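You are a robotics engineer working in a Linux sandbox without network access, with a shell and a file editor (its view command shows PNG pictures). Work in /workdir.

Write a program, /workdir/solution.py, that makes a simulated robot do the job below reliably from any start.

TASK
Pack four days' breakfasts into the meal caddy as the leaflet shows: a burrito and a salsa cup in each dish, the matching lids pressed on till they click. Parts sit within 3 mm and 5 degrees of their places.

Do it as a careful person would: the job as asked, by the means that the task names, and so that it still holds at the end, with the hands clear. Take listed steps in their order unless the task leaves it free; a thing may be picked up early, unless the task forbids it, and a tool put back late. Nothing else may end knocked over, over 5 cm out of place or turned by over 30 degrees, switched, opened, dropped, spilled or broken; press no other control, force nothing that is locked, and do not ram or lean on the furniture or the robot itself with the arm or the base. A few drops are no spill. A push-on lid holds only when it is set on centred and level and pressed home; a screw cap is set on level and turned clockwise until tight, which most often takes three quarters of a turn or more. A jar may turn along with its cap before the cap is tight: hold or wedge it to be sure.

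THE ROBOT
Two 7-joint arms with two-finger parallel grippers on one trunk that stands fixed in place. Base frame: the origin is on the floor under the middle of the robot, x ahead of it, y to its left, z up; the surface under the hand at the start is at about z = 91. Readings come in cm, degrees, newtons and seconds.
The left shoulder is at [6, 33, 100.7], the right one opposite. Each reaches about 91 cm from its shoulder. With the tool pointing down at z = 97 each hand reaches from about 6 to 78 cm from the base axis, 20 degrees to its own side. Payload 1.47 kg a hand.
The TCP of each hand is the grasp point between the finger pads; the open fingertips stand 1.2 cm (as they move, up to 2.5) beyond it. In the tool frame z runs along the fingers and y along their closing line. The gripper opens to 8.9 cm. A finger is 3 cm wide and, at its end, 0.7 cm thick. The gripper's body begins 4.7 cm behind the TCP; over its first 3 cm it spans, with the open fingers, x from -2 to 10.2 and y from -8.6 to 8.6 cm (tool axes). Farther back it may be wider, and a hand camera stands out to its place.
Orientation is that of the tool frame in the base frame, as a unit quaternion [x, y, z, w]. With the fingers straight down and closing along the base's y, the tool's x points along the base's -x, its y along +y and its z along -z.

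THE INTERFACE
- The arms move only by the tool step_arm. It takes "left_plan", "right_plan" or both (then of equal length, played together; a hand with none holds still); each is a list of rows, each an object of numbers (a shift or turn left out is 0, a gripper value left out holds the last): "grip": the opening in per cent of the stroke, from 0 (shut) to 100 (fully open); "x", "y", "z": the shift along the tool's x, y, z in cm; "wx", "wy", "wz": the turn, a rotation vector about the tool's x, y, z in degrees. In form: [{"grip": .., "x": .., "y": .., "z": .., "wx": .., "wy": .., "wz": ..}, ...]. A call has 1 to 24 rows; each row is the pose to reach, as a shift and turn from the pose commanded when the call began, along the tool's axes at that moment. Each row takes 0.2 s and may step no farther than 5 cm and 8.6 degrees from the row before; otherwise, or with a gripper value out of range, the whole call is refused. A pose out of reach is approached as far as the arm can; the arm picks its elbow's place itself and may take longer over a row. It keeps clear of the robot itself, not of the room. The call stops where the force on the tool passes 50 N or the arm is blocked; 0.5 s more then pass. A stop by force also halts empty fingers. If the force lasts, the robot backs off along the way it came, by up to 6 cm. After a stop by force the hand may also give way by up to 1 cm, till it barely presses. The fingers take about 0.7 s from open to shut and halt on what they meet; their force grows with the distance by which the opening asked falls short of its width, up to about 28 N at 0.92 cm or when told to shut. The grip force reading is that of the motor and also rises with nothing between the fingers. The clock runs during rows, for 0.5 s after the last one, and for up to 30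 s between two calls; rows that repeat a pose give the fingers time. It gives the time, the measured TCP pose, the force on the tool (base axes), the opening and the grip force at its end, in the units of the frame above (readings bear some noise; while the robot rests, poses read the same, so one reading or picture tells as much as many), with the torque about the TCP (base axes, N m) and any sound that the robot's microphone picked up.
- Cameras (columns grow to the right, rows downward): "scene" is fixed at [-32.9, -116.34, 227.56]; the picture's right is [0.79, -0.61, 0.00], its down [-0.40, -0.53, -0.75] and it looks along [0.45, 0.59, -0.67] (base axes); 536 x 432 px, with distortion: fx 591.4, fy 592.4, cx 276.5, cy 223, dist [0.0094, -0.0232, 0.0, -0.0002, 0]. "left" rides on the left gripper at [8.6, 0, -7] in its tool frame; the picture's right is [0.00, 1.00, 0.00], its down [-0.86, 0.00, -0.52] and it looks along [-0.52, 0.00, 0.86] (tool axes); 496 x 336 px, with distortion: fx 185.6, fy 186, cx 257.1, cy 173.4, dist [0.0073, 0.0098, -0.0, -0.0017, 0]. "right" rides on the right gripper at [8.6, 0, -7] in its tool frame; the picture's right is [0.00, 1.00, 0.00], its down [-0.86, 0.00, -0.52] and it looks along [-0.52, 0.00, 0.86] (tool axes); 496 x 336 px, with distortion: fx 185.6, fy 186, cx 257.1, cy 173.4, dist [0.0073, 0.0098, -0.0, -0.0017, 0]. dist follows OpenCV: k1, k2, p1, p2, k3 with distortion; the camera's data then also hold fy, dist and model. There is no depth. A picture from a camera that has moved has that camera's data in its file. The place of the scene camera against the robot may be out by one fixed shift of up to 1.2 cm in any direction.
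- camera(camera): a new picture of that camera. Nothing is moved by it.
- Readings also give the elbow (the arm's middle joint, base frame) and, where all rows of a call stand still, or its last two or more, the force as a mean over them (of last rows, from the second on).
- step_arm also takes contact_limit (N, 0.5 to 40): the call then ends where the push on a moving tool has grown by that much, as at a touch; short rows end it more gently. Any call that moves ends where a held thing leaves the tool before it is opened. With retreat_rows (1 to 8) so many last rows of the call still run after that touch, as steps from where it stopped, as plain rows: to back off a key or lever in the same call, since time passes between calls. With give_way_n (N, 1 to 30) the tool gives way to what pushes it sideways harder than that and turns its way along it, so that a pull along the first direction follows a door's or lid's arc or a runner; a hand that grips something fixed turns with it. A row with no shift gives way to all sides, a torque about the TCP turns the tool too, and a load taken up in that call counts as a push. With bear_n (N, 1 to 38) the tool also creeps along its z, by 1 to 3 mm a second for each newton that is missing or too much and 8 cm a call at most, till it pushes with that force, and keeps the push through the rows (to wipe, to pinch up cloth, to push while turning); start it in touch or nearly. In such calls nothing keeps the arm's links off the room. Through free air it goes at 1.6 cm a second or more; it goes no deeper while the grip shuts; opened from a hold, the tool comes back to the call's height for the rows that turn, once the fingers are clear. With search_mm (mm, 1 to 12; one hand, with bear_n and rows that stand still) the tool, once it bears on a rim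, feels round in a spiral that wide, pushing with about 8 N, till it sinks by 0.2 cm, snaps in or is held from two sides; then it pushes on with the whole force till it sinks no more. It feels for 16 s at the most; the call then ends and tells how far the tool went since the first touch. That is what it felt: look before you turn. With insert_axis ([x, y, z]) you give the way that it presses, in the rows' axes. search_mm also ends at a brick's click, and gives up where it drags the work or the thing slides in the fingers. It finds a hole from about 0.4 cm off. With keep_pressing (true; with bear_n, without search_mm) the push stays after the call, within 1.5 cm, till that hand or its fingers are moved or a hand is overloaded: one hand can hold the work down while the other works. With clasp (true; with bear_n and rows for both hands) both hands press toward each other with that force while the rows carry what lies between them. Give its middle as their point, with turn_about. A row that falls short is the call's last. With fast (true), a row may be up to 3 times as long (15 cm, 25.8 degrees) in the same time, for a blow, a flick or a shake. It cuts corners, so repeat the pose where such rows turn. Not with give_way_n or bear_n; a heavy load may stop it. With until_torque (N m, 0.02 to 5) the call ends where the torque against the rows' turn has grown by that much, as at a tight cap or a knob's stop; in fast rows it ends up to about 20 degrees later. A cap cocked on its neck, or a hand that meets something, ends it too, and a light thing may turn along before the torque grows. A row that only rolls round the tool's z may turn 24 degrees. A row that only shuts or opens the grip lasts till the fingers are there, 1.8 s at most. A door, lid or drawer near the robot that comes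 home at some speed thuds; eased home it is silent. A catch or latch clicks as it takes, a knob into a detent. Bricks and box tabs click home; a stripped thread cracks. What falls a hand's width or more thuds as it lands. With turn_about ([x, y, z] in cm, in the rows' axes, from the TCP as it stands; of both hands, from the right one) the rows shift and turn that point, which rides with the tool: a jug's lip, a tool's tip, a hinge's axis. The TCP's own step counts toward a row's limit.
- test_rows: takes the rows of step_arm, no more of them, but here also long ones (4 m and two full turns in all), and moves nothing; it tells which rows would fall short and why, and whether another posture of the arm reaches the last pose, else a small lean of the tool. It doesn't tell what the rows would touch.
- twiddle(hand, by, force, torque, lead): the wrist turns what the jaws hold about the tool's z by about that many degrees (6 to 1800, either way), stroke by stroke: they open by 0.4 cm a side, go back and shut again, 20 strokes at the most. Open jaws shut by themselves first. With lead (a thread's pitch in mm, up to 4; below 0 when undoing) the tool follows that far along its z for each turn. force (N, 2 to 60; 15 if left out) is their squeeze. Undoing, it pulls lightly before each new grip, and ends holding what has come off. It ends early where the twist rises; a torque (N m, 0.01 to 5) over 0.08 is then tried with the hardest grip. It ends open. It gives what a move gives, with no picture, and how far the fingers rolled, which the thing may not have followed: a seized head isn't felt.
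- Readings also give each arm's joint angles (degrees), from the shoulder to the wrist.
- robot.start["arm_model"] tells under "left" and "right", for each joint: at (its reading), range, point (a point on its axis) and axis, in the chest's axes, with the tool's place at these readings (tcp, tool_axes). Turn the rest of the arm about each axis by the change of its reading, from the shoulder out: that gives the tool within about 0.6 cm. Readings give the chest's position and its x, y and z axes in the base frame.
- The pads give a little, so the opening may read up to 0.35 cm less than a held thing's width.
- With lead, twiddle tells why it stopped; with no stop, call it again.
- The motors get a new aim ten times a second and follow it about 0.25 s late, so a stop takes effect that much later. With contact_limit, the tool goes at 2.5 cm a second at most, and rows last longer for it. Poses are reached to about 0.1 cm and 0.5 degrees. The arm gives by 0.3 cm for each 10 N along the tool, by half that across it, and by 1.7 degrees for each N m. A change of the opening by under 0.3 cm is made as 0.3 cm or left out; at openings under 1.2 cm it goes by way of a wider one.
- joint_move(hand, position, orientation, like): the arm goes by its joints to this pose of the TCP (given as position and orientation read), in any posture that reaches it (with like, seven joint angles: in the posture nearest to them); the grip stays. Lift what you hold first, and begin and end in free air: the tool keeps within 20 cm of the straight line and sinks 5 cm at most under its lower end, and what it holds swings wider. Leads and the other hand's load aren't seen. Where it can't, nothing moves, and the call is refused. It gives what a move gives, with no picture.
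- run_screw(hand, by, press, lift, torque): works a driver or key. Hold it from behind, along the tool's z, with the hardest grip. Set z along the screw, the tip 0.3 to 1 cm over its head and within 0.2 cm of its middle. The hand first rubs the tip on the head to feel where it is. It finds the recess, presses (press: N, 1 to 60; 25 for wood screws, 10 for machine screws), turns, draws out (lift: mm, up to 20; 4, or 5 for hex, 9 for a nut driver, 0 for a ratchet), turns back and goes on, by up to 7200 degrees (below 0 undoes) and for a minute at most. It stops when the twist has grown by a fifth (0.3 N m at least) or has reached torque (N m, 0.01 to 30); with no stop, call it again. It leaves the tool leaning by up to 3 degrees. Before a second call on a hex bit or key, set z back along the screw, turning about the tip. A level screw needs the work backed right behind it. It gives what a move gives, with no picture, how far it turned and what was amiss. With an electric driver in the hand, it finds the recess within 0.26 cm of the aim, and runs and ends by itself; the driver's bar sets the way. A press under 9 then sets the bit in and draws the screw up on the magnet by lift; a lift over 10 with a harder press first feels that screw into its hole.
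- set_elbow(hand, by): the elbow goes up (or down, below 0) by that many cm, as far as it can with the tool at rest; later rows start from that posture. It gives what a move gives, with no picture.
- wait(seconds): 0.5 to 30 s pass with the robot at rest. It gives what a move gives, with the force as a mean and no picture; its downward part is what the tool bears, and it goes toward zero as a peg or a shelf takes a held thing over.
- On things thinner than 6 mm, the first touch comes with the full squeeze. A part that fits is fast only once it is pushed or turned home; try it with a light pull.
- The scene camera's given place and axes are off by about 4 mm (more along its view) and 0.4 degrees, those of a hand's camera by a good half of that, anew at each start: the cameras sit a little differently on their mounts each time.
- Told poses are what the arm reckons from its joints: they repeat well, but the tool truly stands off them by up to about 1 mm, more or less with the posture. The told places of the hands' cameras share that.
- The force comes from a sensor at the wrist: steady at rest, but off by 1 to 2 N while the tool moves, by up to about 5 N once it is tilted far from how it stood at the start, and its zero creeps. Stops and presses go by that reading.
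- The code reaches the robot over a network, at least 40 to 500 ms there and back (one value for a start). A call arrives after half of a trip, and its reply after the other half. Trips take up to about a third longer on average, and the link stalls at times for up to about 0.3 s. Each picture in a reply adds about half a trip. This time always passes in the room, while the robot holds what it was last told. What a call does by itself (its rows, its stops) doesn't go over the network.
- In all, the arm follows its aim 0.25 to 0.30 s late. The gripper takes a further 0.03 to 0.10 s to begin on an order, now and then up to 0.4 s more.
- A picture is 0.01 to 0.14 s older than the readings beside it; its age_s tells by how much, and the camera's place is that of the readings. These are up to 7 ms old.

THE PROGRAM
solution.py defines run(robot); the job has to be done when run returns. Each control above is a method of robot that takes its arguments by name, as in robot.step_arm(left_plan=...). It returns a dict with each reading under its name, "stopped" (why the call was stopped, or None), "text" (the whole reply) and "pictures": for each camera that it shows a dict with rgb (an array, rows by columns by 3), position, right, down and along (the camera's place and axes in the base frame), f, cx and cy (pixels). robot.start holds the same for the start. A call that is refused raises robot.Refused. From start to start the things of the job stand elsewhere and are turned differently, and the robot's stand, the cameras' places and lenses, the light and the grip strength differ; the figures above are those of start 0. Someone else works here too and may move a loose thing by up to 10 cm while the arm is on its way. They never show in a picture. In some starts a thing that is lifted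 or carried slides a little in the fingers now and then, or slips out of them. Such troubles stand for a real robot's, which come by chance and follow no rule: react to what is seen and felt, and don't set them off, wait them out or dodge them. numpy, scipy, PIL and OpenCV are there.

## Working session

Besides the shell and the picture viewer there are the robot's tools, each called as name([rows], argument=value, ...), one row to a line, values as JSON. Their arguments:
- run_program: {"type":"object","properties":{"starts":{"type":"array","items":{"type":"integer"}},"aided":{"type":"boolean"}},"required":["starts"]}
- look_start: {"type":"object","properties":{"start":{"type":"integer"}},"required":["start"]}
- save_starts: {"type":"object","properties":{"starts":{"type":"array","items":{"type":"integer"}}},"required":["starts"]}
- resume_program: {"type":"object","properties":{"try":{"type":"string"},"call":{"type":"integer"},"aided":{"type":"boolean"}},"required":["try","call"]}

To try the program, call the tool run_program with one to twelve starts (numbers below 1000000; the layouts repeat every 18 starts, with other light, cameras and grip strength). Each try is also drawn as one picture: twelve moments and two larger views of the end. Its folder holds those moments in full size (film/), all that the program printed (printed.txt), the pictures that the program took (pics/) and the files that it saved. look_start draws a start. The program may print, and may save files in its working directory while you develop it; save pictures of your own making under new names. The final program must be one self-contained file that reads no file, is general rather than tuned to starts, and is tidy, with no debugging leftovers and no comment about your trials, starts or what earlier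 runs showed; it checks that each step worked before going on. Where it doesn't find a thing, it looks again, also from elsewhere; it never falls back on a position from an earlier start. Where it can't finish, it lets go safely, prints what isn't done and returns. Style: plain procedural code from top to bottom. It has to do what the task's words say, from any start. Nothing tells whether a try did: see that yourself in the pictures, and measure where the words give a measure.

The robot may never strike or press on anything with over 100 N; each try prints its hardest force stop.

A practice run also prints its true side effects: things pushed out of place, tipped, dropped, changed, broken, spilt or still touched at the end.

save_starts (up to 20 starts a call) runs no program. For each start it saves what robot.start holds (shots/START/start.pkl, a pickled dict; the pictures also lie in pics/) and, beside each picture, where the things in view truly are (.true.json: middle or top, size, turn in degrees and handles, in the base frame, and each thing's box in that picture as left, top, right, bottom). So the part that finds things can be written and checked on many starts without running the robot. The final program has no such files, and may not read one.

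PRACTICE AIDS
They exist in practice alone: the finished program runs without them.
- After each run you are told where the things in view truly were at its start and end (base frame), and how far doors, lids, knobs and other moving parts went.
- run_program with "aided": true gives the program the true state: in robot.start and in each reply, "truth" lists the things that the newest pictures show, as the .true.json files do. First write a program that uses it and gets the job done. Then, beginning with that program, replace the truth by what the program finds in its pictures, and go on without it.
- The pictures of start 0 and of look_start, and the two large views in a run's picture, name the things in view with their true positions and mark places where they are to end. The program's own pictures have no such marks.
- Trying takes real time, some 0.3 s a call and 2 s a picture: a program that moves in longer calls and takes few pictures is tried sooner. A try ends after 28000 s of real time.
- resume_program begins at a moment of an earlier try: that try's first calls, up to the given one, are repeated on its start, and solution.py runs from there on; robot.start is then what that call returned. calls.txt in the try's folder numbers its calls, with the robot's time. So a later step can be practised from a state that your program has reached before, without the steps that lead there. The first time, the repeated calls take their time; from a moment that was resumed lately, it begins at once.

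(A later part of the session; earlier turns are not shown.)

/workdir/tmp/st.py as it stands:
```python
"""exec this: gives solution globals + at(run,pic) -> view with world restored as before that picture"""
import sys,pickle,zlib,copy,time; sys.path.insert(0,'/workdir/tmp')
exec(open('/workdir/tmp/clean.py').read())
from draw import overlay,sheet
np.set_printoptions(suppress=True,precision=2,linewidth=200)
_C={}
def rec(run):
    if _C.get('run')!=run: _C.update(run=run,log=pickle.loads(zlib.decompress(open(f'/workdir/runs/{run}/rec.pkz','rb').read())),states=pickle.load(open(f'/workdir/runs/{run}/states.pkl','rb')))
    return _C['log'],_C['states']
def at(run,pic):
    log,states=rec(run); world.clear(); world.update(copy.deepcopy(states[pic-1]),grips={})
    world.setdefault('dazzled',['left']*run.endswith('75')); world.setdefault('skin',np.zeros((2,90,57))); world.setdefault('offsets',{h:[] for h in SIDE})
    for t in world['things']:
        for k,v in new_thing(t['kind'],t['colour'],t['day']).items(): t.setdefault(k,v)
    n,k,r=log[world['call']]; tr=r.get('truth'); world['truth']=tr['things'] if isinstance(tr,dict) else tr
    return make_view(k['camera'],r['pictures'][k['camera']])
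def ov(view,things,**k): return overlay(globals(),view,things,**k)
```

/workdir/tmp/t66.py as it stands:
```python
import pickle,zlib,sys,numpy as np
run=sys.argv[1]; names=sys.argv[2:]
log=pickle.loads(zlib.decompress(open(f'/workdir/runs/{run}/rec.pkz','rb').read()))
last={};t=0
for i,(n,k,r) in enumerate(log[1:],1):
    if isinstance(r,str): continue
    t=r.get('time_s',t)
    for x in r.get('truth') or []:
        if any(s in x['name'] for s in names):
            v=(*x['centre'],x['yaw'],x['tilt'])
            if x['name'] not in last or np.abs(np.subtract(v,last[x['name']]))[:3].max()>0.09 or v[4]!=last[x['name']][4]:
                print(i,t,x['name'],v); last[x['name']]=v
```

```bash
cd /workdir; sed -n 140,260p src/b_vision.py; sed -n 364,565p src/b_vision.py
```

```text
    best = best + np.argmax(slope[rows[:, None], best[:, None] + np.arange(-4, 4)], 1) - 4
    before, peak, after = (slope[rows, best + k] for k in (-1, 0, 1))
    fine = np.clip((before - after) / np.minimum(2 * (before - 2 * peak + after), -1e-6), -1, 1)
    runs_on = (level[:, len(steps) // 2 - 2:len(steps) // 2 + 7].min(1) > 0.8) & (colour.split()[-1] in HUES)
    return np.where(found, steps[best] + fine / 2, np.nan), runs_on


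def observe(parts, pose, view, screens, reach):
    """Compares outlines with a picture. Per visible sample: the miss in pixels, the pixels per cm,
    its say, whether the colour runs on, and how it moves with the thing and with the camera."""
    eye = eye_of(view)
    to_camera = inv(eye) @ pose
    samples = [outline_samples(view, to_camera, part[0]) for part in parts]
    part = np.repeat(np.arange(len(parts)), [len(s[0]) for s in samples])
    points, ways = (np.vstack([s[k] for s in samples]) for k in (0, 1))
    seen = in_frame(view, pixels(view, points))
    seen[seen] = ~hidden(eye, carried(eye, points[seen]), screens)
    part, points, ways = part[seen], points[seen], ways[seen]
    spots = pixels(view, points)
    normals = (pixels(view, points + 1e-3 * ways) - spots)[:, ::-1] * (1, -1)
    normals /= norm(normals, axis=1, keepdims=True) + 1e-12
    push = np.c_[normals, -(normals * points[:, :2]).sum(1) / points[:, 2]] * view["f"] / points[:, 2:]
    scale = norm(push, axis=1)
    miss, runs_on = np.zeros(len(part)), np.zeros(len(part), bool)
    colours = np.array([p[1] for p in parts])[part]
    for colour in set(colours):
        rows = colours == colour
        length = {"white": min(reach, 0.3), "cream": max(reach, 0.3)}.get(colour, reach)
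        radius = np.clip(scale[rows] * length, 2, 25)
        miss[rows], runs_on[rows] = find_edges(view, spots[rows], normals[rows], colour, radius)
    local = push @ to_camera[:3, :3]
    return {"miss": miss, "scale": scale, "say": np.array([p[2] for p in parts])[part], "runs on": runs_on,
            "rough": scale * np.where(colours == "cream", 0.2, 0.25 if view["hand"] in world["dazzled"] else 0.05),
            "weight": np.where(colours == "white", 0.2 if reach < 0.45 else 0.0, 1.0),
            "by thing": np.c_[local, np.radians(np.cross(carried(inv(to_camera), points), local))],
            "by camera": -np.c_[push, np.radians(np.cross(points, push))]}


def observe_thing(thing, pose, views, reach):
    seen = []
    for view in views:
        screens = [s for s in screens_for(thing, view)[:-1] if apart(s[0], pose) < 30]
        screens.append((view["tool"], hand_boxes(view["gap"])))
        if thing["kind"] == "caddy":
            screens.append((pose, boxes("caddy", True)))
        if thing["kind"] == "cup":
            screens.append((pose, np.array([(0, 0, 3.15, 2.15, 2.15, 0.25)])))
        if thing["kind"] == "lid":
            screens.append((pose, np.array([(0, 0, 2.2, 2.62, 9.1, 1.05)])))
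        if thing["kind"] == "burrito" and thing["dropped"]:
            screens += [backdrop(t, view) for t in others(thing) if t["kind"] == "burrito"]
        parts = thing["faces"]
        if thing["kind"] == "cup" and pose[2, 2] < 0.7:
            from_behind = offset(pose, eye_of(view))[2] < 5
            parts = [(points, colour, 1) for points, colour, _ in parts[int(from_behind):]]
        seen.append(observe(parts, pose, view, screens, reach))
    return {key: np.concatenate([s[key] for s in seen]) for key in seen[0]}


def robust_step(slopes, seen, reach, drift, slack):
    """The change that best removes the misses, outliers aside, held back by the slack allowed."""
    found = np.isfinite(seen["miss"])
    slopes, miss = slopes[found], seen["miss"][found]
    spread = np.maximum(np.maximum(reach * seen["scale"] / 2, seen["rough"]), 0.6)[found]
    stiff = 1 / np.square(slack)
    step = np.zeros(len(stiff))
    for _ in range(4):
        weights = 0.5 * seen["weight"][found] / (1 + ((miss - slopes @ step) / spread) ** 2)
        step = np.linalg.solve(slopes.T * weights @ slopes + np.diag(stiff),
                               slopes.T * weights @ miss - stiff * drift)
    return step


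def share_of(seen, marked, counted=True):
    """The share of an outline's counted samples that are marked: least and most over all directions."""
    ways = seen["by thing"][:, :2]
    ways = ways / (norm(ways, axis=1, keepdims=True) + 1e-9) * np.sqrt(seen["say"] * counted)[:, None]
    return eigh(ways[marked].T @ ways[marked], ways.T @ ways + 2 * np.eye(2))[0]


def doubt(thing, view):
    """How much of a thing's outline is plainly missing from a picture, in the worst direction."""
    seen = observe_thing(thing, thing["pose"], [view], 0.45)
    return share_of(seen, np.isnan(seen["miss"]) & ~seen["runs on"], seen["weight"] > 0)[1]


def fit(thing, pose, views, slack, reach):
    """Moves a pose till the thing's outlines lie on the pictures' edges; also gives the share that do."""
    prior = pose
    while True:
        seen = observe_thing(thing, pose, views, reach)
        step = robust_step(seen["by thing"], seen, reach, offset(prior, pose), slack)
        pose = pose @ frame(step[:3], step[3:])
        if reach < 0.2:
            miss = np.nan_to_num(seen["miss"] - seen["by thing"] @ step, nan=99)
            return pose, share_of(seen, np.abs(miss) < 0.9 + seen["rough"])[0]
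        reach *= 0.6


def level_slack(shift, turn):
    return np.array([shift, shift, 1e-3, 1e-3, 1e-3, turn])


def free_slack(thing):
    return np.array([2, 2, 1, 10, 0.1 if thing["kind"] == "burrito" else 10, 10])


def match_readings(views):
    """Takes each told mount halfway between what is read before and after the hand has turned about."""
    for hand in SIDE:
        told = world["told mount"][hand]
        steps = [offset(told, inv(view["read"]) @ camera_pose(view)) for view in views if view["hand"] == hand]
        step = np.median(steps[1:], 0) / 2
        world["told mount"][hand] = world["mount"][hand] = told @ frame(step[:3], step[3:])
        world["offsets"][hand] = []
    for view in views:
        locate(view)


def calibrate(views, reaches):
    """Finds how the cameras truly sit, from the fingers and from things seen in several pictures."""


def skin(burrito, view):
    """A map of the brown spots round and along a burrito, weighted by how well they show, and the weights."""
    angle, y = grid(np.radians(np.arange(0, 360, 4)), np.linspace(-4, 4, 57)).T
    outward, eye = np.c_[np.sin(angle), 0 * y, np.cos(angle)], eye_of(view)
    points = carried(burrito["pose"], outward * (2.05, 0, 1.85) + np.outer(y, (0, 1, 0)) + (0, 0, 1.8))
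    rays, spots = (eye[:3, 3] - points) @ burrito["pose"][:3, :3], pixels(view, carried(inv(eye), points))
    weights = ramp((outward * rays).sum(1) / norm(rays, axis=1), 0.3, 0.6) * (15 / norm(rays, axis=1)) ** 2
    weights *= in_frame(view, spots) & ~hidden(eye, points, screens_for(burrito, view))
    brown = np.log(sample(view["image"], spots.reshape(90, 57, 2)) + 5) @ (0.5, 0, -1)
    brown = np.clip(brown - median_filter(brown, (1, 13)), -0.01, 0.05)
    return np.array([brown - brown.mean(1, keepdims=True), np.ones((90, 57))]) * weights.reshape(90, 57)


def find_roll(burrito, views, least_match=0.42, otherwise=180):
    """Rolls a burrito's pose till its spots fall on those seen before; as a rule, none do on its back."""
    burrito["pose"] = burrito["pose"] @ about_middle("burrito", (0, -roll_of("burrito", burrito["pose"]), 0))
    total, weights = sum(skin(burrito, view) for view in views)
    shown, weights = total / (weights + 1e-6), weights / (weights.sum() + 1e-6)
    known = np.array([world["skin"][0] / (world["skin"][1] + 0.05), np.minimum(world["skin"][1], 1)])
    best = (least_match, otherwise, 1)
    for way, roll, slip in grid((1, -1), range(-120, 121, 4), range(-3, 4)).astype(int):
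        marks, sure = np.roll(known[:, ::way, ::way], (roll // 4, slip), (1, 2))
        both = sure * weights
        powers = (both * marks ** 2).sum() * (both * shown ** 2).sum() + 1e-18
        best = max(best, ((both * marks * shown).sum() * np.sqrt(both.sum() / powers) + abs(roll) / 600, roll, way))
    roll = about_middle("burrito", (0, 30 * round(best[1] / 32), 0))
    burrito["pose"] = burrito["pose"] @ roll @ frame(turn=(0, 0, 90 - 90 * best[2]))


def orient(thing, views):
    """Turns the pose of a loose part end for end, or rolls that of a burrito, as the pictures have it."""
    if thing["kind"] == "burrito" and thing["dropped"]:
        find_roll(thing, views)
    elif thing["kind"] == "burrito":
        world["skin"] += sum(skin(thing, view) for view in views)
    sense = {"dish": divider_sense, "lid": print_sense}.get(thing["kind"])
    if sense and not thing["packed"]:
        thing["sense"] += sum(sense(thing, view) for view in views)
        if thing["sense"] < 0:
            thing["pose"], thing["sense"] = thing["pose"] @ frame(turn=(0, 0, 180)), -thing["sense"]


def nearest_views(views, pose, number=3):
    return sorted(views, key=lambda view: apart(view["tool"], pose))[:number]


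def is_taken(thing, pose):
    """Whether a part in this pose would be where another one that looks like it already is."""
    solid, middle = ("burrito", "cup"), carried(pose, grid([0], [0], (0.8, 1.8, 2.8)))
    rivals = [t for t in others(thing) if t["kind"] in solid and thing["kind"] in solid
              or t["kind"] == "lid" and t["colour"] == thing["colour"] and not (t["handled"] or thing["handled"])]
    return any(distance_to(rival, middle).min() < (1.3 if is_level(pose) else 0.5) for rival in rivals)


def find(thing, views, least_share=0.55):
    """Looks for a thing that stands upright, at its last place or anywhere else in the views."""
    best, best_share = None, least_share
    last = [] if thing["pose"] is None else [thing["pose"]]
    for guess in last + proposals(thing, views, 0.4 * (thing["kind"] == "burrito"), 5):
        for view in nearest_views(views, guess):
            if best_share < 0.75:
                pose, share = fit(thing, levelled(thing, guess), [view], level_slack(2, 10), 1.1)
                if share > best_share and not is_taken(thing, pose):
                    best, best_share = pose, share
    return settle(thing, best, views)


def fallen_guesses(thing, views):
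    """Poses to try for a fallen part: upright on whatever it may lie, then on its side and on its back."""
    kind, (w, _, h) = thing["kind"], SIZES[thing["kind"]]
    guesses = [] if thing["pose"] is None else [shifted(levelled(thing, thing["pose"]), z=0.7), thing["pose"]]
    guesses += [pose for rise in (0.4, 2.1, 3.5) for pose in proposals(thing, views, rise, 2)]
    if kind == "cup":
        turns = [(78, yaw) for yaw in range(0, 360, 60)] + [(135, yaw) for yaw in range(0, 360, 90)] + [(180, 0)]
        guesses += [pose @ frame((0, 0, 1.4), (0, 0, yaw)) @ about_middle(kind, (tilt, 0, 0))
                    for rise in (-1.4, 0.4, 2.1) for pose in proposals(thing, views, rise, 1) for tilt, yaw in turns]
    elif kind == "burrito":
        between_dishes = grid((-8.6, 0, 8.6), np.arange(-8, 5, 2), [2])
        guesses += [the("caddy")["pose"] @ frame(place) for place in between_dishes]
    else:
        guesses += [pose @ frame((0, 0, h), (0, side * roll, 0)) @ frame((side * w, 0, -0.4 if kind == "lid" else -1.1))
                    for rise in (0.4, 2.1, 5) for pose in proposals(thing, views, rise, 2, True)
                    for side, roll in grid((1, -1), (45, 90, 135, 175))]
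    return guesses


def likelihood(thing, pose, views):
    """What speaks for a pose beside its outlines: that it is upright, or that a divider or label shows there."""
    if thing["kind"] == "dish" and pose[2, 2] > 0.9:
        divider = np.mean([divider_sense({**thing, "pose": pose}, view) for view in views])
        return 0.05 + 0.15 * ramp(abs(divider), 0.04, 0.09)
    if thing["kind"] != "lid":
        return 0.05 * pose[2, 2]
    patches = [flat_patch(view, pose, (-1.2, 0, 1.2), (-1.1, 1.1), 3.38) for view in views]
    return 0.3 * np.mean([ramp(tint(rgb, thing["colour"]), 0.1, 0.7) * seen for rgb, seen in patches]) - 0.15


def find_fallen(thing, views):
    """Looks for a part that may lie any way round, or aslant on others."""
    best, best_score = None, 0.65
    for guess in fallen_guesses(thing, views):
        pose, share = fit(thing, guess, views, free_slack(thing), 1.3)
        if share > 0.12:
            pose, share = fit(thing, pose, views, free_slack(thing), 1.3)
        points = carried(pose, np.vstack([face[0] for face in thing["faces"]]))
        floats = thing["kind"] == "cup" and clearance(points, thing).min() > 0.8
        score = share + likelihood(thing, pose, views) - 0.2 * floats
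        if score > best_score and -0.5 < points[:, 2].min() - COUNTER < 7 and not is_taken(thing, pose):
            best, best_score = pose, score
    if best is not None and best[2, 2] > 0.97:
        pose, share = fit(thing, levelled(thing, best), views, level_slack(1, 5), 0.6)
        if share + likelihood(thing, pose, views) > best_score - 0.07:
            best = pose
    return settle(thing, best, views)


def settle(thing, pose, views):
    """Notes where a thing was found, if anywhere; what is packed goes along with the caddy."""
    if pose is None:
        return False
    if thing["packed"] and apart(pose, thing["pose"]) < 1:
        if apart(pose, views[-1]["tool"]) < 8:
            thing["pose"] = pose
        return True
    if thing["kind"] == "caddy":
        for part in (t for t in world["things"] if t["packed"]):
            part["pose"] = pose @ inv(thing["pose"]) @ part["pose"]
    ahead = (1, 0, 0) if thing["pose"] is None else thing["pose"][:3, 1]
    if thing["kind"] == "burrito" and pose[:3, 1] @ ahead < 0:
        pose = pose @ frame(turn=(0, 0, 180))
    if thing["pose"] is None or norm(offset(thing["pose"], pose)[[0, 1, 5]] * (1, 1, 0.1)) > 1:
        thing["sense"] = 0.0
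    thing.update(pose=pose, lost=False, packed=False)
    orient(thing, nearest_views(views, pose))
    return True


def follow(thing, view):
    """Brings a thing's pose up to date where a picture shows it well; False if it doesn't."""
    slack = level_slack(0.2, 1.5) if is_level(thing["pose"]) else free_slack(thing) / 10
    pose, share = fit(thing, thing["pose"], [view], slack, 0.4)
    close = apart(pose, view["tool"]) < SIZES[thing["kind"]][0] + 8
    if share > 0.5 and (close or apart(pose, thing["pose"]) > 0.3 and not thing["packed"]):
        thing["pose"] = pose
    return share > 0.5


def take_in(view, *leave_out):
    """Updates the things near the hand from a new picture, and finds those that were moved."""
    if view["hand"] in world["dazzled"]:
        return
    caddy = the("caddy")
    near = [t for t in others(*leave_out) if apart(t["pose"], view["tool"]) < max(SIZES[t["kind"]]) + 14]
    shown = [follow(t, view) for t in near]
    missed = [t for t, shows in zip(near, shown) if not shows and doubt(t, view) > 0.7]
    steady = any(shows for t, shows in zip(near, shown) if t["packed"] or t is caddy)
    if not steady and any(t["packed"] or t is caddy for t in missed):
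        caddy["lost"] = not find(caddy, [view])
    for thing in missed:
        if thing is not caddy and (steady or not thing["packed"]):
            thing["lost"] = not thing["packed"]
            find(thing, [view])


def fit_in_fingers(thing, view):
    """The pose in which a held thing shows, if it can only have slid and tipped between the pads.

    A lid may or may not give in the grip; of the poses that fit, the least moved one is taken."""
    start = view["tool"] @ world["in hand"] @ inv(world["bias"])
    top = frame((0, 0, SIZES[thing["kind"]][2]))
    loose = np.array([0.05, 1, 1, 10 if thing["kind"] == "dish" else 4, 0.1, 0.5])
    guesses = [(0.19, 0, 0, 0), (0.7, 0, 0, 0)] + list(grid([0.9], (0, -1.2, 1.2), (0, -0.8), (0, -9, 9, -20, 20)))
    unsqueezed, best, best_score = thing["faces"], None, 0.35
    for count, (reach, along, up, pitch) in enumerate(guesses):
        for squeeze in (0.97, 1) if thing["kind"] == "lid" else (1,):
            thing["faces"] = [(points * (squeeze, 1, 1), colour, say) for points, colour, say in unsqueezed]
            pose, share = fit(thing, start @ frame((0, along, up), (pitch, 0, 0)), [view], loose, reach)
            moved = np.abs(offset(start @ top, pose @ top)[1:4]) @ (0.5, 0.1, 0.01)
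            score = share - min(moved, 0.2) - 0.1 * (count > 1)
            if score > best_score and norm(offset(start, pose)[:3]) < 2.5:
                best, best_score = pose, score
        if count and best_score > 0.5:
            break
    thing["faces"] = unsqueezed
    return best


def follow_held(thing, view):
    """Takes into account how a thing has slid in the fingers since they shut on it."""
    pose = fit_in_fingers(thing, view)
    if pose is not None:
        middle = frame((0, 0, 1.8 if thing["kind"] == "burrito" else SIZES[thing["kind"]][2]))
        _, along, up, pitch, _, _ = offset(view["tool"] @ world["in hand"] @ middle, pose @ world["bias"] @ middle)
        pitch *= abs(pitch) > {"dish": 0.9, "lid": 2.6}.get(thing["kind"], 6)
        if pitch or np.hypot(along, up) > 0.2:
            world["in hand"] = world["in hand"] @ middle @ frame((0, along, up), (pitch, 0, 0)) @ inv(middle)
            thing["pose"] = view["tool"] @ world["in hand"]


def find_leaflet(views):
```

```bash
cd /workdir; cat tmp/t76.py; cat build.sh; ls runs | grep 032; for s in 95 108; do echo == $s; grep -n -i "THU\|MON burrito" runs/032_start$s/out.txt | tail -45 | cut -c1-170; done
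```

```text
exec(open('/workdir/tmp/st.py').read())
for run in sys.argv[1:]:
    n=len(rec(run)[1]); k=0
    for pic in range(7,n+1):
        v=at(run,pic); caddy=the('caddy')
        if caddy['lost']: continue
        held=[t for t in world['things'] if world['held'] and name_of(t)==name_of(world['held'])]
        near=[t for t in others(*held) if apart(t["pose"], v["tool"]) < max(SIZES[t["kind"]]) + 14 and (t is caddy or t['packed'])]
        if not near or any([follow(t,v) for t in near]): continue
        d=max(doubt(t,v) for t in near); k+=1; old=caddy['pose']; dist=apart(old,v['tool'])
        if d<.25 and dist>20: continue
        t0=time.time(); ok=find(caddy,[v]); tr=[x for x in world['truth'] or [] if x['name']=='meal caddy']
        print(run[4:],pic,'dist %.0f doubt %.2f'%(dist,d),ok,'old err',tr and (old[:2,3]-tr[0]['centre'][:2]).round(1),'new',tr and (caddy['pose'][:2,3]-tr[0]['centre'][:2]).round(1),'%.1fs'%(time.time()-t0))
    print(run,n,'pics',k,'not steady')
#!/bin/sh
# ./build.sh dev|clean|stressed
cat src/a_model.py src/b_vision.py src/c_motion.py src/d_job.py > tmp/clean.py
cat tmp/clean.py tmp/devtail.py > tmp/dev.py
(cat tmp/dev.py tmp/stress.py; echo "LIMITS[:] = 18, 1400") > tmp/stressed.py
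cp tmp/$1.py solution.py
032_start104
032_start105
032_start106
032_start107
032_start108
032_start92
032_start94
032_start95
== 95
12:  18.7 find THU lid True (67.61 -50.74 0.00 y-90.1 t0.0) 0.91 s1.24 
16:  18.7 find THU dish True (70.84 26.30 -0.00 y-91.9 t0.0) 0.91 s0.65 est-true [-0.06 -0.   -0.  ] dyaw 0.1 tilt 0
17:  18.7 find MON burrito True (49.14 42.90 0.40 y-91.2 t0.0) 0.87 s0.00 est-true [ 0.04 -0.1  -0.  ] dyaw -0.2 tilt 0
20:  18.7 find THU burrito True (48.35 28.22 0.40 y-91.6 t0.0) 0.76 s0.00 est-true [ 0.05 -0.18 -0.  ] dyaw 0.4 tilt 0
24:  18.7 find THU cup True (41.67 -58.98 -0.00 y0.1 t0.0) 0.88 s0.00 est-true [0.07 0.12 0.05] dyaw 0.0 tilt 0
55:  82.4 PLAN THU dish try 1 left cost 9.3 take (70.26 26.32 3.28 y177.9 t141.0) put (61.91 -20.66 4.48 y-176.7 t141.0)  
57:  86.2   follow THU dish [-0.01 -0.    0.11] 0.89 est-true [-0.17  0.02 -0.  ] dyaw 0.1 tilt 0
68: 109.2   put THU dish  [ 0.03 -0.02 -0.    0.18] 0.89 est-true [-0.13 -0.01  0.  ] dyaw -0.5 tilt 0
118: 230.8 PLAN MON burrito try 1 left cost 0.3 take (49.14 42.90 3.90 y178.8 t180.0) put (58.35 4.90 5.10 y-176.7 t180.0)  
120: 233.6   follow MON burrito [-0.12 -0.11  0.34] 0.92 est-true [-0.06  0.03 -0.  ] dyaw 0.2 tilt 0
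135: 260.4   put MON burrito  [ 0.08 -0.09  0.    0.48] 0.92 est-true [-0.1  -0.06  0.  ] dyaw 0.8 tilt 0
208: 419.4 PLAN THU burrito try 1 left cost 8.3 take (47.74 28.50 4.31 y178.1 t141.0) put (59.23 -20.89 5.51 y-176.6 t141.0)  
210: 423.0   follow THU burrito [ 0.03 -0.02 -0.08] 0.92 est-true [-0.09  0.06 -0.  ] dyaw -0.0 tilt 0
220: 436.3   follow THU dish [ 0.06 -0.13 -0.2 ] 0.86 est-true [-0.25 -0.07  0.  ] dyaw -0.8 tilt 0
227: 448.0   follow THU dish [-0.03  0.1   0.24] 0.89 est-true [-0.16 -0.04  0.  ] dyaw -0.6 tilt 0
228: 448.0   put THU burrito  [ 0.17 -0.15  0.    0.65] 0.86 est-true [-0.14 -0.18  0.  ] dyaw 1.1 tilt 0
254: 490.3   follow THU cup [-0.02 -0.02 -0.  ] 0.94 est-true [0.02 0.07 0.05] dyaw 0.0 tilt 0
274: 518.8 PLAN THU cup try 1 right cost 0.5 take (41.57 -59.23 4.76 y-90.6 t170.0) put (68.73 -20.30 6.36 y-161.6 t170.0)  
276: 522.8   follow THU cup [-0.02  0.08 -0.01] 0.95 est-true [0.05 0.11 0.05] dyaw 0.0 tilt 0
280: 532.7 TROUBLE THU cup: it slipped out of the fingers
284: 543.4 FALLEN THU cup True (57.17 -31.69 0.00 y1.4 t0.0) 0.77 0.79 0.77 0.84 0.84 0.97 est-true [-0.03  0.11  0.05] dyaw 0.0 tilt 0
290: 547.1 PLAN THU cup try 3 right cost 0.5 take (57.18 -31.96 4.76 y-88.6 t170.0) put (68.73 -20.30 6.36 y-161.6 t170.0)  
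292: 549.5   follow THU cup [-0.   -0.01 -0.01] 0.95 est-true [-0.03  0.11  0.05] dyaw 0.0 tilt 0
299: 558.5   follow THU dish [-0.   -0.05  0.06] 0.92 est-true [-0.03  0.1   0.  ] dyaw -0.6 tilt 0
300: 558.5   follow THU burrito [-0.28  0.09  1.27] 0.76 est-true [-0.08 -0.11  0.  ] dyaw 2.1 tilt 0
305: 571.2   follow THU dish [0.01 0.02 0.19] 0.83 est-true [-0.01  0.09  0.  ] dyaw -0.4 tilt 0
306: 571.2   follow THU burrito [-0.06 -0.01 -1.21] 0.87 est-true [-0.1  -0.05  0.  ] dyaw 0.9 tilt 0
307: 571.2   put THU cup  [-0.01  0.01 -0.   14.36] 0.96 est-true [-0.03  0.11  0.05] dyaw 0.0 tilt 0
337: 611.2   follow MON burrito [ 0.16  0.01 -0.05] 0.86 est-true [-0.   -0.02  0.  ] dyaw 1.0 tilt 0
343: 624.4   follow MON burrito [-0.   -0.01 -0.48] 0.92 est-true [-0.02 -0.02  0.  ] dyaw 0.5 tilt 0
346: 626.6 PLAN THU lid try 1 right cost 0.4 take (67.54 -50.79 3.49 y-179.2 t180.0) put (62.49 -20.61 6.37 y-176.4 t180.0)  
348: 629.3   follow THU dish [ 0.01 -0.   -0.02] 0.87 est-true [-0.01  0.08  0.  ] dyaw -0.4 tilt 0
349: 629.3   follow THU burrito [-0.01 -0.1  -0.33] 0.66 est-true [-0.2  -0.05  0.  ] dyaw 0.6 tilt 0
351: 632.7   follow THU lid [ 0.02 -0.04 -0.61] 0.90 
358: 643.6   follow THU dish [0. 0. 0.] 0.00 est-true [-0.01  0.08  0.  ] dyaw -0.4 tilt 0
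359: 643.6   follow THU burrito [0. 0. 0.] 0.00 est-true [-0.2  -0.05  0.  ] dyaw 0.6 tilt 0
364: 656.8   follow THU dish [0. 0. 0.] 0.00 est-true [-0.01  0.08  0.  ] dyaw -0.4 tilt 0
365: 656.8   follow THU burrito [0. 0. 0.] 0.00 est-true [-0.2  -0.05  0.  ] dyaw 0.6 tilt 0
366: 656.8   put THU lid  [-0.02  0.03  0.    0.05] 0.94 
429: 811.6   follow MON burrito [-0.04  0.    0.58] 0.92 est-true [-0.01  0.02  0.  ] dyaw 1.1 tilt 0
440: 836.9   follow MON burrito [-0.33 -0.1   0.48] 0.85 est-true [-0.12  0.35  0.  ] dyaw 1.5 tilt 0
457: 883.1   follow MON burrito [ 0.24 -0.02 -1.27] 0.91 est-true [-0.2  -0.08  0.  ] dyaw 1.2 tilt 0
467: 894.6   follow MON burrito [ 0.  0. -0.] 0.00 est-true [-0.2  -0.08  0.  ] dyaw 1.2 tilt 0
473: 903.4   follow MON burrito [ 0.  0. -0.] 0.00 est-true [-0.2  -0.08  0.  ] dyaw 1.2 tilt 0
479: 916.5   follow MON burrito [ 0.  0. -0.] 0.00 est-true [-0.2   0.02  0.  ] dyaw 1.2 tilt 0
== 108
295: 627.0   follow THU dish [-0.18 -0.05 -0.75] 0.79 est-true [-0.02 -0.    0.  ] dyaw 0.2 tilt 0
296: 627.0   follow THU burrito [-0.58  0.07 -1.11] 0.69 est-true [-0.21  0.6  -0.3 ] dyaw 0.0 tilt 64
323: 675.8   DOUBT THU burrito 0.80
324: 675.8 find THU burrito False (42.29 -8.70 1.60 y-88.0 t0.0) 0.55 0.27 0.10 0.01 0.30 0.30 s0.00 est-true [-0.21  0.6  -0.3 ] dyaw 0.0 tilt 64
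331: 690.6   follow THU burrito [ 0.95 -0.01  0.27] 0.62 est-true [-0.19 -0.36 -0.3 ] dyaw 0.3 tilt 64
351: 716.1 PLAN THU cup try 1 right cost 0.1 take (32.97 -36.93 4.54 y-90.2 t180.0) put (51.18 -8.78 6.14 y-148.4 t180.0)  
353: 720.2   follow THU cup [-0.08 -0.    0.04] 0.95 est-true [0.09 0.05 0.05] dyaw 0.0 tilt 0
357: 730.6 TROUBLE THU cup: it slipped out of the fingers
361: 744.0 FALLEN THU cup True (41.00 -17.15 0.00 y-2.8 t0.0) 0.80 0.73 0.82 0.87 0.82 0.97 est-true [-0.    0.05  0.05] dyaw 0.0 tilt 0
362: 744.0   follow THU burrito [-0.29  0.34 -0.06] 0.91 est-true [ 0.06 -0.09 -0.3 ] dyaw 0.5 tilt 64
363: 744.0 WAYOUT THU cup (41.00 -17.15 0.00 y-2.8 t0.0) [-1.85 -1.68  0.  ]
364: 758.5 SLIDE THU cup
367: 764.1 FALLEN THU cup True (39.09 -18.86 0.00 y-1.3 t0.0) 0.77 0.74 0.75 0.74 0.72 0.97 est-true [-0.01  0.04  0.05] dyaw 0.0 tilt 0
368: 771.8 PLAN THU cup try 5 left cost 0.1 take (39.09 -18.86 4.54 y-91.3 t180.0) put (51.18 -8.78 6.14 y151.6 t180.0)  
370: 777.1   follow THU cup [ 0.05  0.01 -0.02] 0.95 est-true [-0.04  0.    0.05] dyaw 0.0 tilt 0
379: 788.2   follow THU dish [ 0.02 -0.07  0.42] 0.77 est-true [-0.07  0.01  0.  ] dyaw 0.1 tilt 0
380: 788.2   follow THU burrito [-0.09 -0.48 -1.08] 0.60 est-true [-0.42 -0.02 -0.3 ] dyaw -0.6 tilt 64
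385: 802.5   follow THU dish [-0.01 -0.02 -0.05] 0.90 est-true [-0.1   0.02  0.  ] dyaw 0.0 tilt 0
386: 802.5   follow THU burrito [ 0.04 -0.08  0.59] 0.78 est-true [-0.5  -0.06 -0.3 ] dyaw 0.0 tilt 64
387: 802.5   put THU cup  [ -0.02  -0.05  -0.   -29.8 ] 0.97 est-true [-0.07 -0.03  0.05] dyaw 0.0 tilt 0
398: 823.0   follow MON burrito [ 0.06  0.08 -1.57] 0.91 est-true [0.08 0.02 0.  ] dyaw -0.4 tilt 0
404: 836.6   follow MON burrito [ 0.08 -0.04  0.35] 0.88 est-true [ 0.05 -0.06  0.  ] dyaw -0.1 tilt 0
407: 839.8 PLAN THU lid try 1 right cost 0.3 take (62.44 -40.58 3.49 y179.6 t180.0) put (44.60 -8.98 6.37 y-178.0 t180.0)  
409: 843.1   follow THU dish [-0.01  0.09 -0.1 ] 0.82 est-true [-0.01  0.03  0.  ] dyaw -0.1 tilt 0
410: 843.1   follow THU burrito [0.05 0.11 0.12] 0.83 est-true [-0.38 -0.11 -0.3 ] dyaw 0.1 tilt 64
412: 846.8   follow THU lid [-0.13 -0.04  0.06] 0.94 
416: 857.1 TROUBLE THU lid: it slipped out of the fingers
420: 867.9 FALLEN THU lid True (54.58 -26.47 3.45 y-89.1 t1.3) 0.34 0.40 0.09 0.00 0.00 0.43 
421: 867.9 PLAN THU lid try 3 right cost 13.7 take (54.63 -26.54 6.93 y-179.1 t178.7) put (39.03 -21.47 3.49 y180.0 t180.0) RELAY 
423: 886.6   follow THU lid [ 0.02  0.06 -0.33] 0.94 
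432: 909.4   put THU lid  [12.29 -5.95 -2.88 -1.62] 0.94 
433: 909.4 PLAN THU lid try 4 right cost 0.3 take (39.16 -21.45 3.49 y-179.7 t180.0) put (44.69 -8.97 6.37 y-178.1 t180.0)  
436: 912.5   follow THU dish [0.02 0.02 0.01] 0.85 est-true [0.01 0.02 0.  ] dyaw -0.1 tilt 0
437: 912.5   follow THU burrito [0.02 0.02 0.09] 0.64 est-true [-0.36 -0.13 -0.3 ] dyaw 0.2 tilt 64
439: 915.1   follow THU lid [-0.   -0.02 -0.06] 0.94 
448: 925.4   follow THU dish [ 0. -0. -0.] 0.00 est-true [0.01 0.02 0.  ] dyaw -0.1 tilt 0
449: 925.4   follow THU burrito [ 0.  0. -0.] 0.00 est-true [-0.36 -0.13 -0.3 ] dyaw 0.2 tilt 64
454: 938.8   follow THU dish [ 0. -0. -0.] 0.00 est-true [0.01 0.02 0.  ] dyaw -0.1 tilt 0
455: 938.8   follow THU burrito [ 0.  0. -0.] 0.00 est-true [-0.36 -0.13 -0.3 ] dyaw 0.2 tilt 64
456: 938.8   put THU lid  [-0.04  0.02  0.    0.19] 0.94 
463: 948.6   follow MON burrito [-0.04 -0.08  0.26] 0.92 est-true [-0.03 -0.02  0.  ] dyaw 0.2 tilt 0
473: 971.7   follow THU burrito [ 0.  0. -0.] 0.00 est-true [-0.36 -0.13 -0.3 ] dyaw 0.2 tilt 64
487:1026.6   follow MON burrito [-0.06  0.03  0.27] 0.91 est-true [-0.    0.04  0.  ] dyaw 0.5 tilt 0
497:1044.0   follow MON burrito [ 0.  0. -0.] 0.00 est-true [-0.    0.04  0.  ] dyaw 0.5 tilt 0
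503:1056.6   follow MON burrito [ 0.  0. -0.] 0.00 est-true [-0.    0.04  0.  ] dyaw 0.5 tilt 0
```

```bash
cd /workdir; cat tmp/score.py | head -40; python tmp/score.py runs/032_start95 runs/032_start108 | cut -c1-220; python tmp/t66.py 032_start108 "burrito" 2>&1 | tail -40 | cut -c1-160; grep -n "THU burrito\|TROUBLE" runs/032_start108/out.txt | sed -n 1,40p | cut -c1-170
```

```text
"""score.py runs... : last truth vs places, and event counts"""
import sys,re
exec(open('/workdir/tmp/st.py').read())
for run in sys.argv[1:]:
    run=run.split('/')[-1]
    log=pickle.loads(zlib.decompress(open(f'/workdir/runs/{run}/rec.pkz','rb').read())); out=open(f'/workdir/runs/{run}/out.txt').read()
    tr=[r['truth'] for n,k,r in log[1:] if not isinstance(r,str) and r.get('truth')]
    s=''
    if tr:
        tr=tr[-1]; P=lambda x:frame(x['centre'],(0,0,x['yaw'])); c=[x for x in tr if 'caddy' in x['name']][0]; W={}
        for day,col in enumerate(COLOURS):
            d=[x for x in tr if x['name']==col+' burrito dish']
            if not d: s+=' no-'+col; continue
            o=offset(P(c)@frame((SLOTS[day],1.0,0)),P(d[0])); W.setdefault('dish',[]).append((norm(o[:2]),abs(o[5])))
            for kind in IN_DISH:
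                g=P(d[0])@frame(IN_DISH[kind]); x=[x for x in tr if x['name'].split()[-1]==kind and apart(P(x),g)<3]
                if not x: s+='' if (kind,col)==('lid','blue') else ' MISSING-%s-%s'%(col,kind); continue
                o=offset(g,P(x[0])); W.setdefault(kind,[]).append((norm(o[:2]),{'cup':x[0]['tilt'],'lid':abs(o[5]),'burrito':abs(abs(o[5])-90)}[kind]))
        s+=' '+' '.join('%s %s'%(k[:3],','.join('%.0f'%(10*a) for a,b in v)+'/%.0f'%max(b for a,b in v)) for k,v in W.items())
    low=[float(x) for x in re.findall(r'lower (-?[\d.]+)',out)]
    print(run,'t',out.split('\n')[-2].split()[0],s,'| plans',out.count('PLAN'),'relay',out.count('RELAY'),'caught',sum(x>.2 for x in low),'slid',out.count('SLID'),'lost',out.count('LOST'),'nopress',out.count('press False'),'unreach',out.count('UNREACH'))
    for l in out.split('\n'):
        if ('TROUBLE' in l and 'All four' not in l) or 'REFUSED' in l or 'HEARD' in l and 'snap' not in l: print('    ',l[:140])
032_start95 t 974.0  dis 1,1,1,1/0 bur 2,1,2,3/2 cup 1,1,1,4/0 lid 0,0,0/0 | plans 24 relay 4 caught 8 slid 4 lost 0 nopress 0 unreach 0
      126.2 TROUBLE WED dish: it slipped out of the fingers
      310.7 TROUBLE WED burrito: it slipped out of the fingers
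      532.7 TROUBLE THU cup: it slipped out of the fingers
      676.7 TROUBLE WED lid: it slipped out of the fingers
      827.0 TROUBLE MON lid: it slipped out of the fingers
032_start108 t 1153.9  dis 2,2,2,1/0 bur 3,2,2,5/1 cup 0,1,1,0/0 lid 0,0,0/0 | plans 31 relay 4 caught 1 slid 3 lost 0 nopress 0 unreach 0
       49.2 TROUBLE TUE dish: it slipped out of the fingers
      110.1 TROUBLE WED dish: it slipped out of the fingers
      267.0 TROUBLE THU burrito: it slipped out of the fingers
      338.2 TROUBLE TUE burrito: it slipped out of the fingers
      568.6 TROUBLE TUE cup: it slipped out of the fingers
      606.0 TROUBLE TUE cup: it slipped out of the fingers
      730.6 TROUBLE THU cup: it slipped out of the fingers
      857.1 TROUBLE THU lid: it slipped out of the fingers
      962.9 TROUBLE MON lid: it slipped out of the fingers
577 1137.5 chilled burrito (41.6, 8.5, 94.4, 1.0, 0)
577 1137.5 chilled burrito (42.5, -9.3, 94.7, 2.0, 64)
577 1137.5 chilled burrito (41.2, 16.5, 94.4, 2.0, 0)
578 1138.6 chilled burrito (41.9, -0.1, 94.4, 3.0, 0)
578 1138.6 chilled burrito (41.6, 8.5, 94.4, 1.0, 0)
578 1138.6 chilled burrito (42.5, -9.3, 94.7, 2.0, 64)
578 1138.6 chilled burrito (41.2, 16.5, 94.4, 2.0, 0)
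579 1138.6 chilled burrito (41.9, -0.1, 94.4, 3.0, 0)
579 1138.6 chilled burrito (41.6, 8.5, 94.4, 1.0, 0)
579 1138.6 chilled burrito (42.5, -9.3, 94.7, 2.0, 64)
579 1138.6 chilled burrito (41.2, 16.5, 94.4, 2.0, 0)
580 1140.9 chilled burrito (41.9, -0.1, 94.4, 3.0, 0)
580 1140.9 chilled burrito (41.6, 8.5, 94.4, 1.0, 0)
580 1140.9 chilled burrito (42.5, -9.3, 94.7, 2.0, 64)
580 1140.9 chilled burrito (41.2, 16.5, 94.4, 2.0, 0)
581 1144.4 green burrito dish (44.5, -0.2, 93.3, -88.0, 0)
581 1144.4 chilled burrito (41.9, -0.1, 94.4, 3.0, 0)
581 1144.4 chilled burrito (41.6, 8.5, 94.4, 1.0, 0)
581 1144.4 chilled burrito (42.5, -9.3, 94.7, 2.0, 64)
581 1144.4 chilled burrito (41.2, 16.5, 94.4, 2.0, 0)
582 1145.5 chilled burrito (41.9, -0.1, 94.4, 3.0, 0)
582 1145.5 chilled burrito (41.6, 8.5, 94.4, 1.0, 0)
582 1145.5 chilled burrito (42.5, -9.3, 94.7, 2.0, 64)
582 1145.5 chilled burrito (41.2, 16.5, 94.4, 2.0, 0)
583 1147.6 chilled burrito (41.9, -0.1, 94.4, 3.0, 0)
583 1147.6 chilled burrito (41.6, 8.5, 94.4, 1.0, 0)
583 1147.6 chilled burrito (42.5, -9.3, 94.7, 2.0, 64)
583 1147.6 chilled burrito (41.2, 16.5, 94.4, 2.0, 0)
584 1147.6 chilled burrito (41.9, -0.1, 94.4, 3.0, 0)
584 1147.6 chilled burrito (41.6, 8.5, 94.4, 1.0, 0)
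584 1147.6 chilled burrito (42.5, -9.3, 94.7, 2.0, 64)
584 1147.6 chilled burrito (41.2, 16.5, 94.4, 2.0, 0)
585 1152.5 chilled burrito (41.9, -0.1, 94.4, 3.0, 0)
585 1152.5 chilled burrito (41.6, 8.5, 94.4, 1.0, 0)
585 1152.5 chilled burrito (42.5, -9.3, 94.7, 2.0, 64)
585 1152.5 chilled burrito (41.2, 16.5, 94.4, 2.0, 0)
586 1153.9 chilled burrito (41.9, -0.1, 94.4, 3.0, 0)
586 1153.9 chilled burrito (41.6, 8.5, 94.4, 1.0, 0)
586 1153.9 chilled burrito (42.5, -9.3, 94.7, 2.0, 64)
586 1153.9 chilled burrito (41.2, 16.5, 94.4, 2.0, 0)
20:  20.9 find THU burrito True (38.28 41.85 0.40 y-84.9 t0.0) 0.87 s0.00 est-true [ 0.08 -0.15  0.  ] dyaw 0.1 tilt 0
32:  49.2 TROUBLE TUE dish: it slipped out of the fingers
55: 110.1 TROUBLE WED dish: it slipped out of the fingers
123: 247.7 PLAN THU burrito try 1 left cost 0.5 take (38.22 42.00 3.90 y-175.0 t180.0) put (42.05 -8.92 5.10 y-178.3 t180.0)  
125: 251.1   follow THU burrito [-0.04 -0.01 -0.13] 0.93 est-true [ 0.01  0.05 -0.  ] dyaw -0.1 tilt 0
132: 267.0 TROUBLE THU burrito: it slipped out of the fingers
137: 280.5 FALLEN THU burrito True (43.39 -4.65 2.74 y-87.6 t0.7) 0.95 0.96 0.93 0.96 0.08 0.47 est-true [ 0.07  0.05 -0.06] dyaw 0.4 tilt 12
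138: 280.5 PLAN THU burrito try 3 right cost 0.5 take (43.35 -4.65 6.24 y-177.6 t179.3) put (42.12 -9.05 5.10 y-178.1 t180.0)  
140: 284.8   follow THU burrito [ 0.03 -0.08  0.03] 0.87 est-true [0.03 0.02 0.01] dyaw 0.5 tilt 16
162: 315.7   put THU burrito  [-0.08 -0.01 -0.    1.81] 0.71 est-true [-0.34 -0.06 -0.3 ] dyaw 0.7 tilt 64
172: 338.2 TROUBLE TUE burrito: it slipped out of the fingers
217: 443.0   follow THU burrito [ 0.27 -0.01  0.44] 0.71 est-true [-0.08 -0.39 -0.3 ] dyaw 0.6 tilt 64
274: 568.6 TROUBLE TUE cup: it slipped out of the fingers
287: 606.0 TROUBLE TUE cup: it slipped out of the fingers
296: 627.0   follow THU burrito [-0.58  0.07 -1.11] 0.69 est-true [-0.21  0.6  -0.3 ] dyaw 0.0 tilt 64
323: 675.8   DOUBT THU burrito 0.80
324: 675.8 find THU burrito False (42.29 -8.70 1.60 y-88.0 t0.0) 0.55 0.27 0.10 0.01 0.30 0.30 s0.00 est-true [-0.21  0.6  -0.3 ] dyaw 0.0 tilt 64
331: 690.6   follow THU burrito [ 0.95 -0.01  0.27] 0.62 est-true [-0.19 -0.36 -0.3 ] dyaw 0.3 tilt 64
357: 730.6 TROUBLE THU cup: it slipped out of the fingers
362: 744.0   follow THU burrito [-0.29  0.34 -0.06] 0.91 est-true [ 0.06 -0.09 -0.3 ] dyaw 0.5 tilt 64
380: 788.2   follow THU burrito [-0.09 -0.48 -1.08] 0.60 est-true [-0.42 -0.02 -0.3 ] dyaw -0.6 tilt 64
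386: 802.5   follow THU burrito [ 0.04 -0.08  0.59] 0.78 est-true [-0.5  -0.06 -0.3 ] dyaw 0.0 tilt 64
410: 843.1   follow THU burrito [0.05 0.11 0.12] 0.83 est-true [-0.38 -0.11 -0.3 ] dyaw 0.1 tilt 64
416: 857.1 TROUBLE THU lid: it slipped out of the fingers
437: 912.5   follow THU burrito [0.02 0.02 0.09] 0.64 est-true [-0.36 -0.13 -0.3 ] dyaw 0.2 tilt 64
449: 925.4   follow THU burrito [ 0.  0. -0.] 0.00 est-true [-0.36 -0.13 -0.3 ] dyaw 0.2 tilt 64
455: 938.8   follow THU burrito [ 0.  0. -0.] 0.00 est-true [-0.36 -0.13 -0.3 ] dyaw 0.2 tilt 64
469: 962.9 TROUBLE MON lid: it slipped out of the fingers
473: 971.7   follow THU burrito [ 0.  0. -0.] 0.00 est-true [-0.36 -0.13 -0.3 ] dyaw 0.2 tilt 64
554:1153.9 TROUBLE All four breakfasts are packed and their lids clicked.
```

```bash
cd /workdir; sed -n 132,166p runs/032_start108/out.txt | cut -c1-190; echo; sed -n 346,400p runs/032_start95/out.txt | cut -c1-170; cat tmp/t66.py
```

```text
 267.0 TROUBLE THU burrito: it slipped out of the fingers
 268.4   gap 5.62 -> 5.60 0.0 N
 278.3   pic 36 call 147
 280.5   pic 37 call 149
 280.5   roll 0 est-true [ 0.07  0.05 -0.06] dyaw 0.4 tilt 12
 280.5 FALLEN THU burrito True (43.39 -4.65 2.74 y-87.6 t0.7) 0.95 0.96 0.93 0.96 0.08 0.47 est-true [ 0.07  0.05 -0.06] dyaw 0.4 tilt 12
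 280.5 PLAN THU burrito try 3 right cost 0.5 take (43.35 -4.65 6.24 y-177.6 t179.3) put (42.12 -9.05 5.10 y-178.1 t180.0)  
 284.8   pic 38 call 152
 284.8   follow THU burrito [ 0.03 -0.08  0.03] 0.87 est-true [0.03 0.02 0.01] dyaw 0.5 tilt 16
 284.8   follow caddy [0.01 0.12 0.03] 0.87 est-true [0.22 0.01 0.05] dyaw -0.1 tilt 0
 284.8   roll 0 est-true [0.03 0.02 0.01] dyaw 0.5 tilt 16
 290.7   gap 4.24 -> 4.28 1.9 N
 292.7   gap 4.13 -> 4.24 2.6 N
 294.6   gap 4.06 -> 4.04 0.5 N
 296.8   gap 3.94 -> 3.96 0.6 N
 299.0   gap 3.82 -> 4.00 5.5 N
 301.9   pic 39 call 161
 301.9   fingers [ 0.07 -1.29 -0.78 -4.94  0.31] 0.14 0.91
 301.9   held SLID [-1.13 -0.78 -0.  ] est-true [-0.35 -0.01 -0.58] dyaw -0.2 tilt 58
 301.9   follow THU dish [ 0.01 -0.08  0.2 ] 0.93 est-true [-0.01  0.02  0.  ] dyaw -0.1 tilt 0
 303.7   pic 40 call 163
 303.7   fingers [ 0.05 -0.13 -0.04 -4.27  0.04] 0.72 0.84
 303.7   held  est-true [-0.48  0.   -0.54] dyaw -0.1 tilt 57
 303.7   follow THU dish [0.02 0.   0.07] 0.93 est-true [-0.  0.  0.] dyaw -0.0 tilt 0
 310.5   lower 0.04 free [ 0.01 -0.08 -0.2  -0.25 -0.25 -0.35]
 311.9   gap 4.54 -> 4.56 0.1 N
 313.2   gap 5.44 -> 5.45 0.1 N
 315.7   pic 41 call 170
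 315.7   follow THU dish [-0.04  0.03 -0.12] 0.86 est-true [0.02 0.05 0.  ] dyaw -0.1 tilt 0
 315.7 logerr find_roll TypeError('<lambda>() takes 5 positional arguments but 7 were given')
 315.7   put THU burrito  [-0.08 -0.01 -0.    1.81] 0.71 est-true [-0.34 -0.06 -0.3 ] dyaw 0.7 tilt 64
 320.8 PLAN TUE burrito try 1 left cost 0.4 take (37.75 49.35 3.90 y-178.1 t180.0) put (41.42 8.28 5.10 y-178.3 t180.0)  
 323.2   pic 42 call 175
 323.2   follow TUE burrito [ 0.06 -0.03  0.07] 0.93 est-true [ 0.02 -0.02 -0.  ] dyaw -0.0 tilt 0
 323.2   follow tray [-0.14  0.01 -0.04] 0.97 

 626.6 PLAN THU lid try 1 right cost 0.4 take (67.54 -50.79 3.49 y-179.2 t180.0) put (62.49 -20.61 6.37 y-176.4 t180.0)  
 629.3   pic 90 call 365
 629.3   follow THU dish [ 0.01 -0.   -0.02] 0.87 est-true [-0.01  0.08  0.  ] dyaw -0.4 tilt 0
 629.3   follow THU burrito [-0.01 -0.1  -0.33] 0.66 est-true [-0.2  -0.05  0.  ] dyaw 0.6 tilt 0
 632.7   pic 91 call 367
 632.7   follow THU lid [ 0.02 -0.04 -0.61] 0.90 
 638.8   gap 4.95 -> 5.24 7.5 N
 638.8   pic 92 call 370
 638.8   fingers [ 0.01 -0.03  0.02  0.2  -0.09] 0.95 0.95 0.95 0.95
 643.6   pic 93 call 373
 643.6   fingers [-0.   -0.   -0.01 -0.04 -0.07] 0.95 0.95 0.95 0.95
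 643.6   held  
 643.6   follow THU dish [0. 0. 0.] 0.00 est-true [-0.01  0.08  0.  ] dyaw -0.4 tilt 0
 643.6   follow THU burrito [0. 0. 0.] 0.00 est-true [-0.2  -0.05  0.  ] dyaw 0.6 tilt 0
 651.5   lower 0.05 touch [ 0.07 -0.01 -0.05  0.19 -0.22 -0.05]
 653.0   gap 5.70 -> 5.73 0.1 N
 654.2   gap 6.60 -> 6.65 0.1 N
 656.8   pic 94 call 380
 656.8   follow THU dish [0. 0. 0.] 0.00 est-true [-0.01  0.08  0.  ] dyaw -0.4 tilt 0
 656.8   follow THU burrito [0. 0. 0.] 0.00 est-true [-0.2  -0.05  0.  ] dyaw 0.6 tilt 0
 656.8   put THU lid  [-0.02  0.03  0.    0.05] 0.94 
 658.3   HEARD snap
 663.4   press True
 663.4 PLAN WED lid try 1 right cost 0.5 take (70.60 -32.75 3.71 y-179.7 t170.0) put (61.79 -11.92 6.59 y-177.2 t170.0)  
 664.9   pic 95 call 386
 664.9   follow WED dish [0.13 0.03 0.6 ] 0.78 est-true [-0.04  0.06  0.  ] dyaw 0.4 tilt 0
 664.9   follow WED burrito [ 0.06 -0.03 -0.46] 0.92 est-true [0. 0. 0.] dyaw 0.4 tilt 0
 667.5   pic 96 call 388
 667.5   follow WED lid [ 0.02 -0.08 -0.02] 0.95 est-true [-0.04  0.13  0.  ] dyaw 0.3 tilt 0
 672.8   gap 4.95 -> 5.24 7.5 N
 672.8   pic 97 call 391
 672.8   fingers [ 0.   -0.03 -0.04  0.8   0.1 ] 0.93 0.93 0.96 0.96
 676.7 TROUBLE WED lid: it slipped out of the fingers
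 683.7   pic 98 call 397
 685.2   pic 99 call 399
 685.2 FALLEN WED lid True (66.34 -22.24 5.09 y100.0 t58.8) 0.20 0.23 0.18 0.11 0.02 0.02 est-true [-0.03  0.04 -0.03] dyaw -172.0 tilt 59
 685.2 WAYOUT WED lid (66.34 -22.24 5.09 y100.0 t58.8) [-2.87 -4.09  0.  ]
 698.3 SLIDE WED lid
 700.5   pic 100 call 405
 702.0   pic 101 call 407
 702.0 FALLEN WED lid True (63.96 -30.01 3.41 y96.0 t177.1) 0.00 0.00 0.19 0.18 0.03 0.08 est-true [-0.03  0.11  0.02] dyaw -0.0 tilt 180
 702.0 WAYOUT WED lid (63.96 -30.01 3.41 y96.0 t177.1) [ 1.94 -1.57  0.  ]
 718.4 SLIDE WED lid
 720.6   pic 102 call 414
 722.2   pic 103 call 416
 722.2 FALLEN WED lid True (64.53 -31.39 3.45 y94.0 t179.5) 0.03 0.00 0.19 0.36 0.60 0.66 est-true [-0.06  0.1   0.05] dyaw 0.0 tilt 180
 722.2 PLAN WED lid try 7 right cost 31.6 take (57.64 -31.87 4.01 y-176.0 t126.7) put (56.52 -43.48 16.20 y-120.0 t128.0) RELAY -180
 737.6   pic 104 call 419
 742.4   gap 5.70 -> 5.89 3.8 N
 759.6   eased None (56.50 -43.46 15.76 y-119.8 t128.1) (61.14 -35.54 3.40 y-120.3 t178.0)
 760.8   gap 6.60 -> 6.55 0.0 N
 761.9 TIPPED WED lid -180
 764.8   pic 105 call 429
 767.2   pic 106 call 431
 767.2 FALLEN WED lid True (58.38 -40.28 0.00 y149.4 t0.0) 0.30 0.40 0.14 0.34 0.18 0.97 est-true [0.08 0.12 0.  ] dyaw -0.6 tilt 0
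import pickle,zlib,sys,numpy as np
run=sys.argv[1]; names=sys.argv[2:]
log=pickle.loads(zlib.decompress(open(f'/workdir/runs/{run}/rec.pkz','rb').read()))
last={};t=0
for i,(n,k,r) in enumerate(log[1:],1):
    if isinstance(r,str): continue
    t=r.get('time_s',t)
    for x in r.get('truth') or []:
        if any(s in x['name'] for s in names):
            v=(*x['centre'],x['yaw'],x['tilt'])
            if x['name'] not in last or np.abs(np.subtract(v,last[x['name']]))[:3].max()>0.09 or v[4]!=last[x['name']][4]:
                print(i,t,x['name'],v); last[x['name']]=v
```

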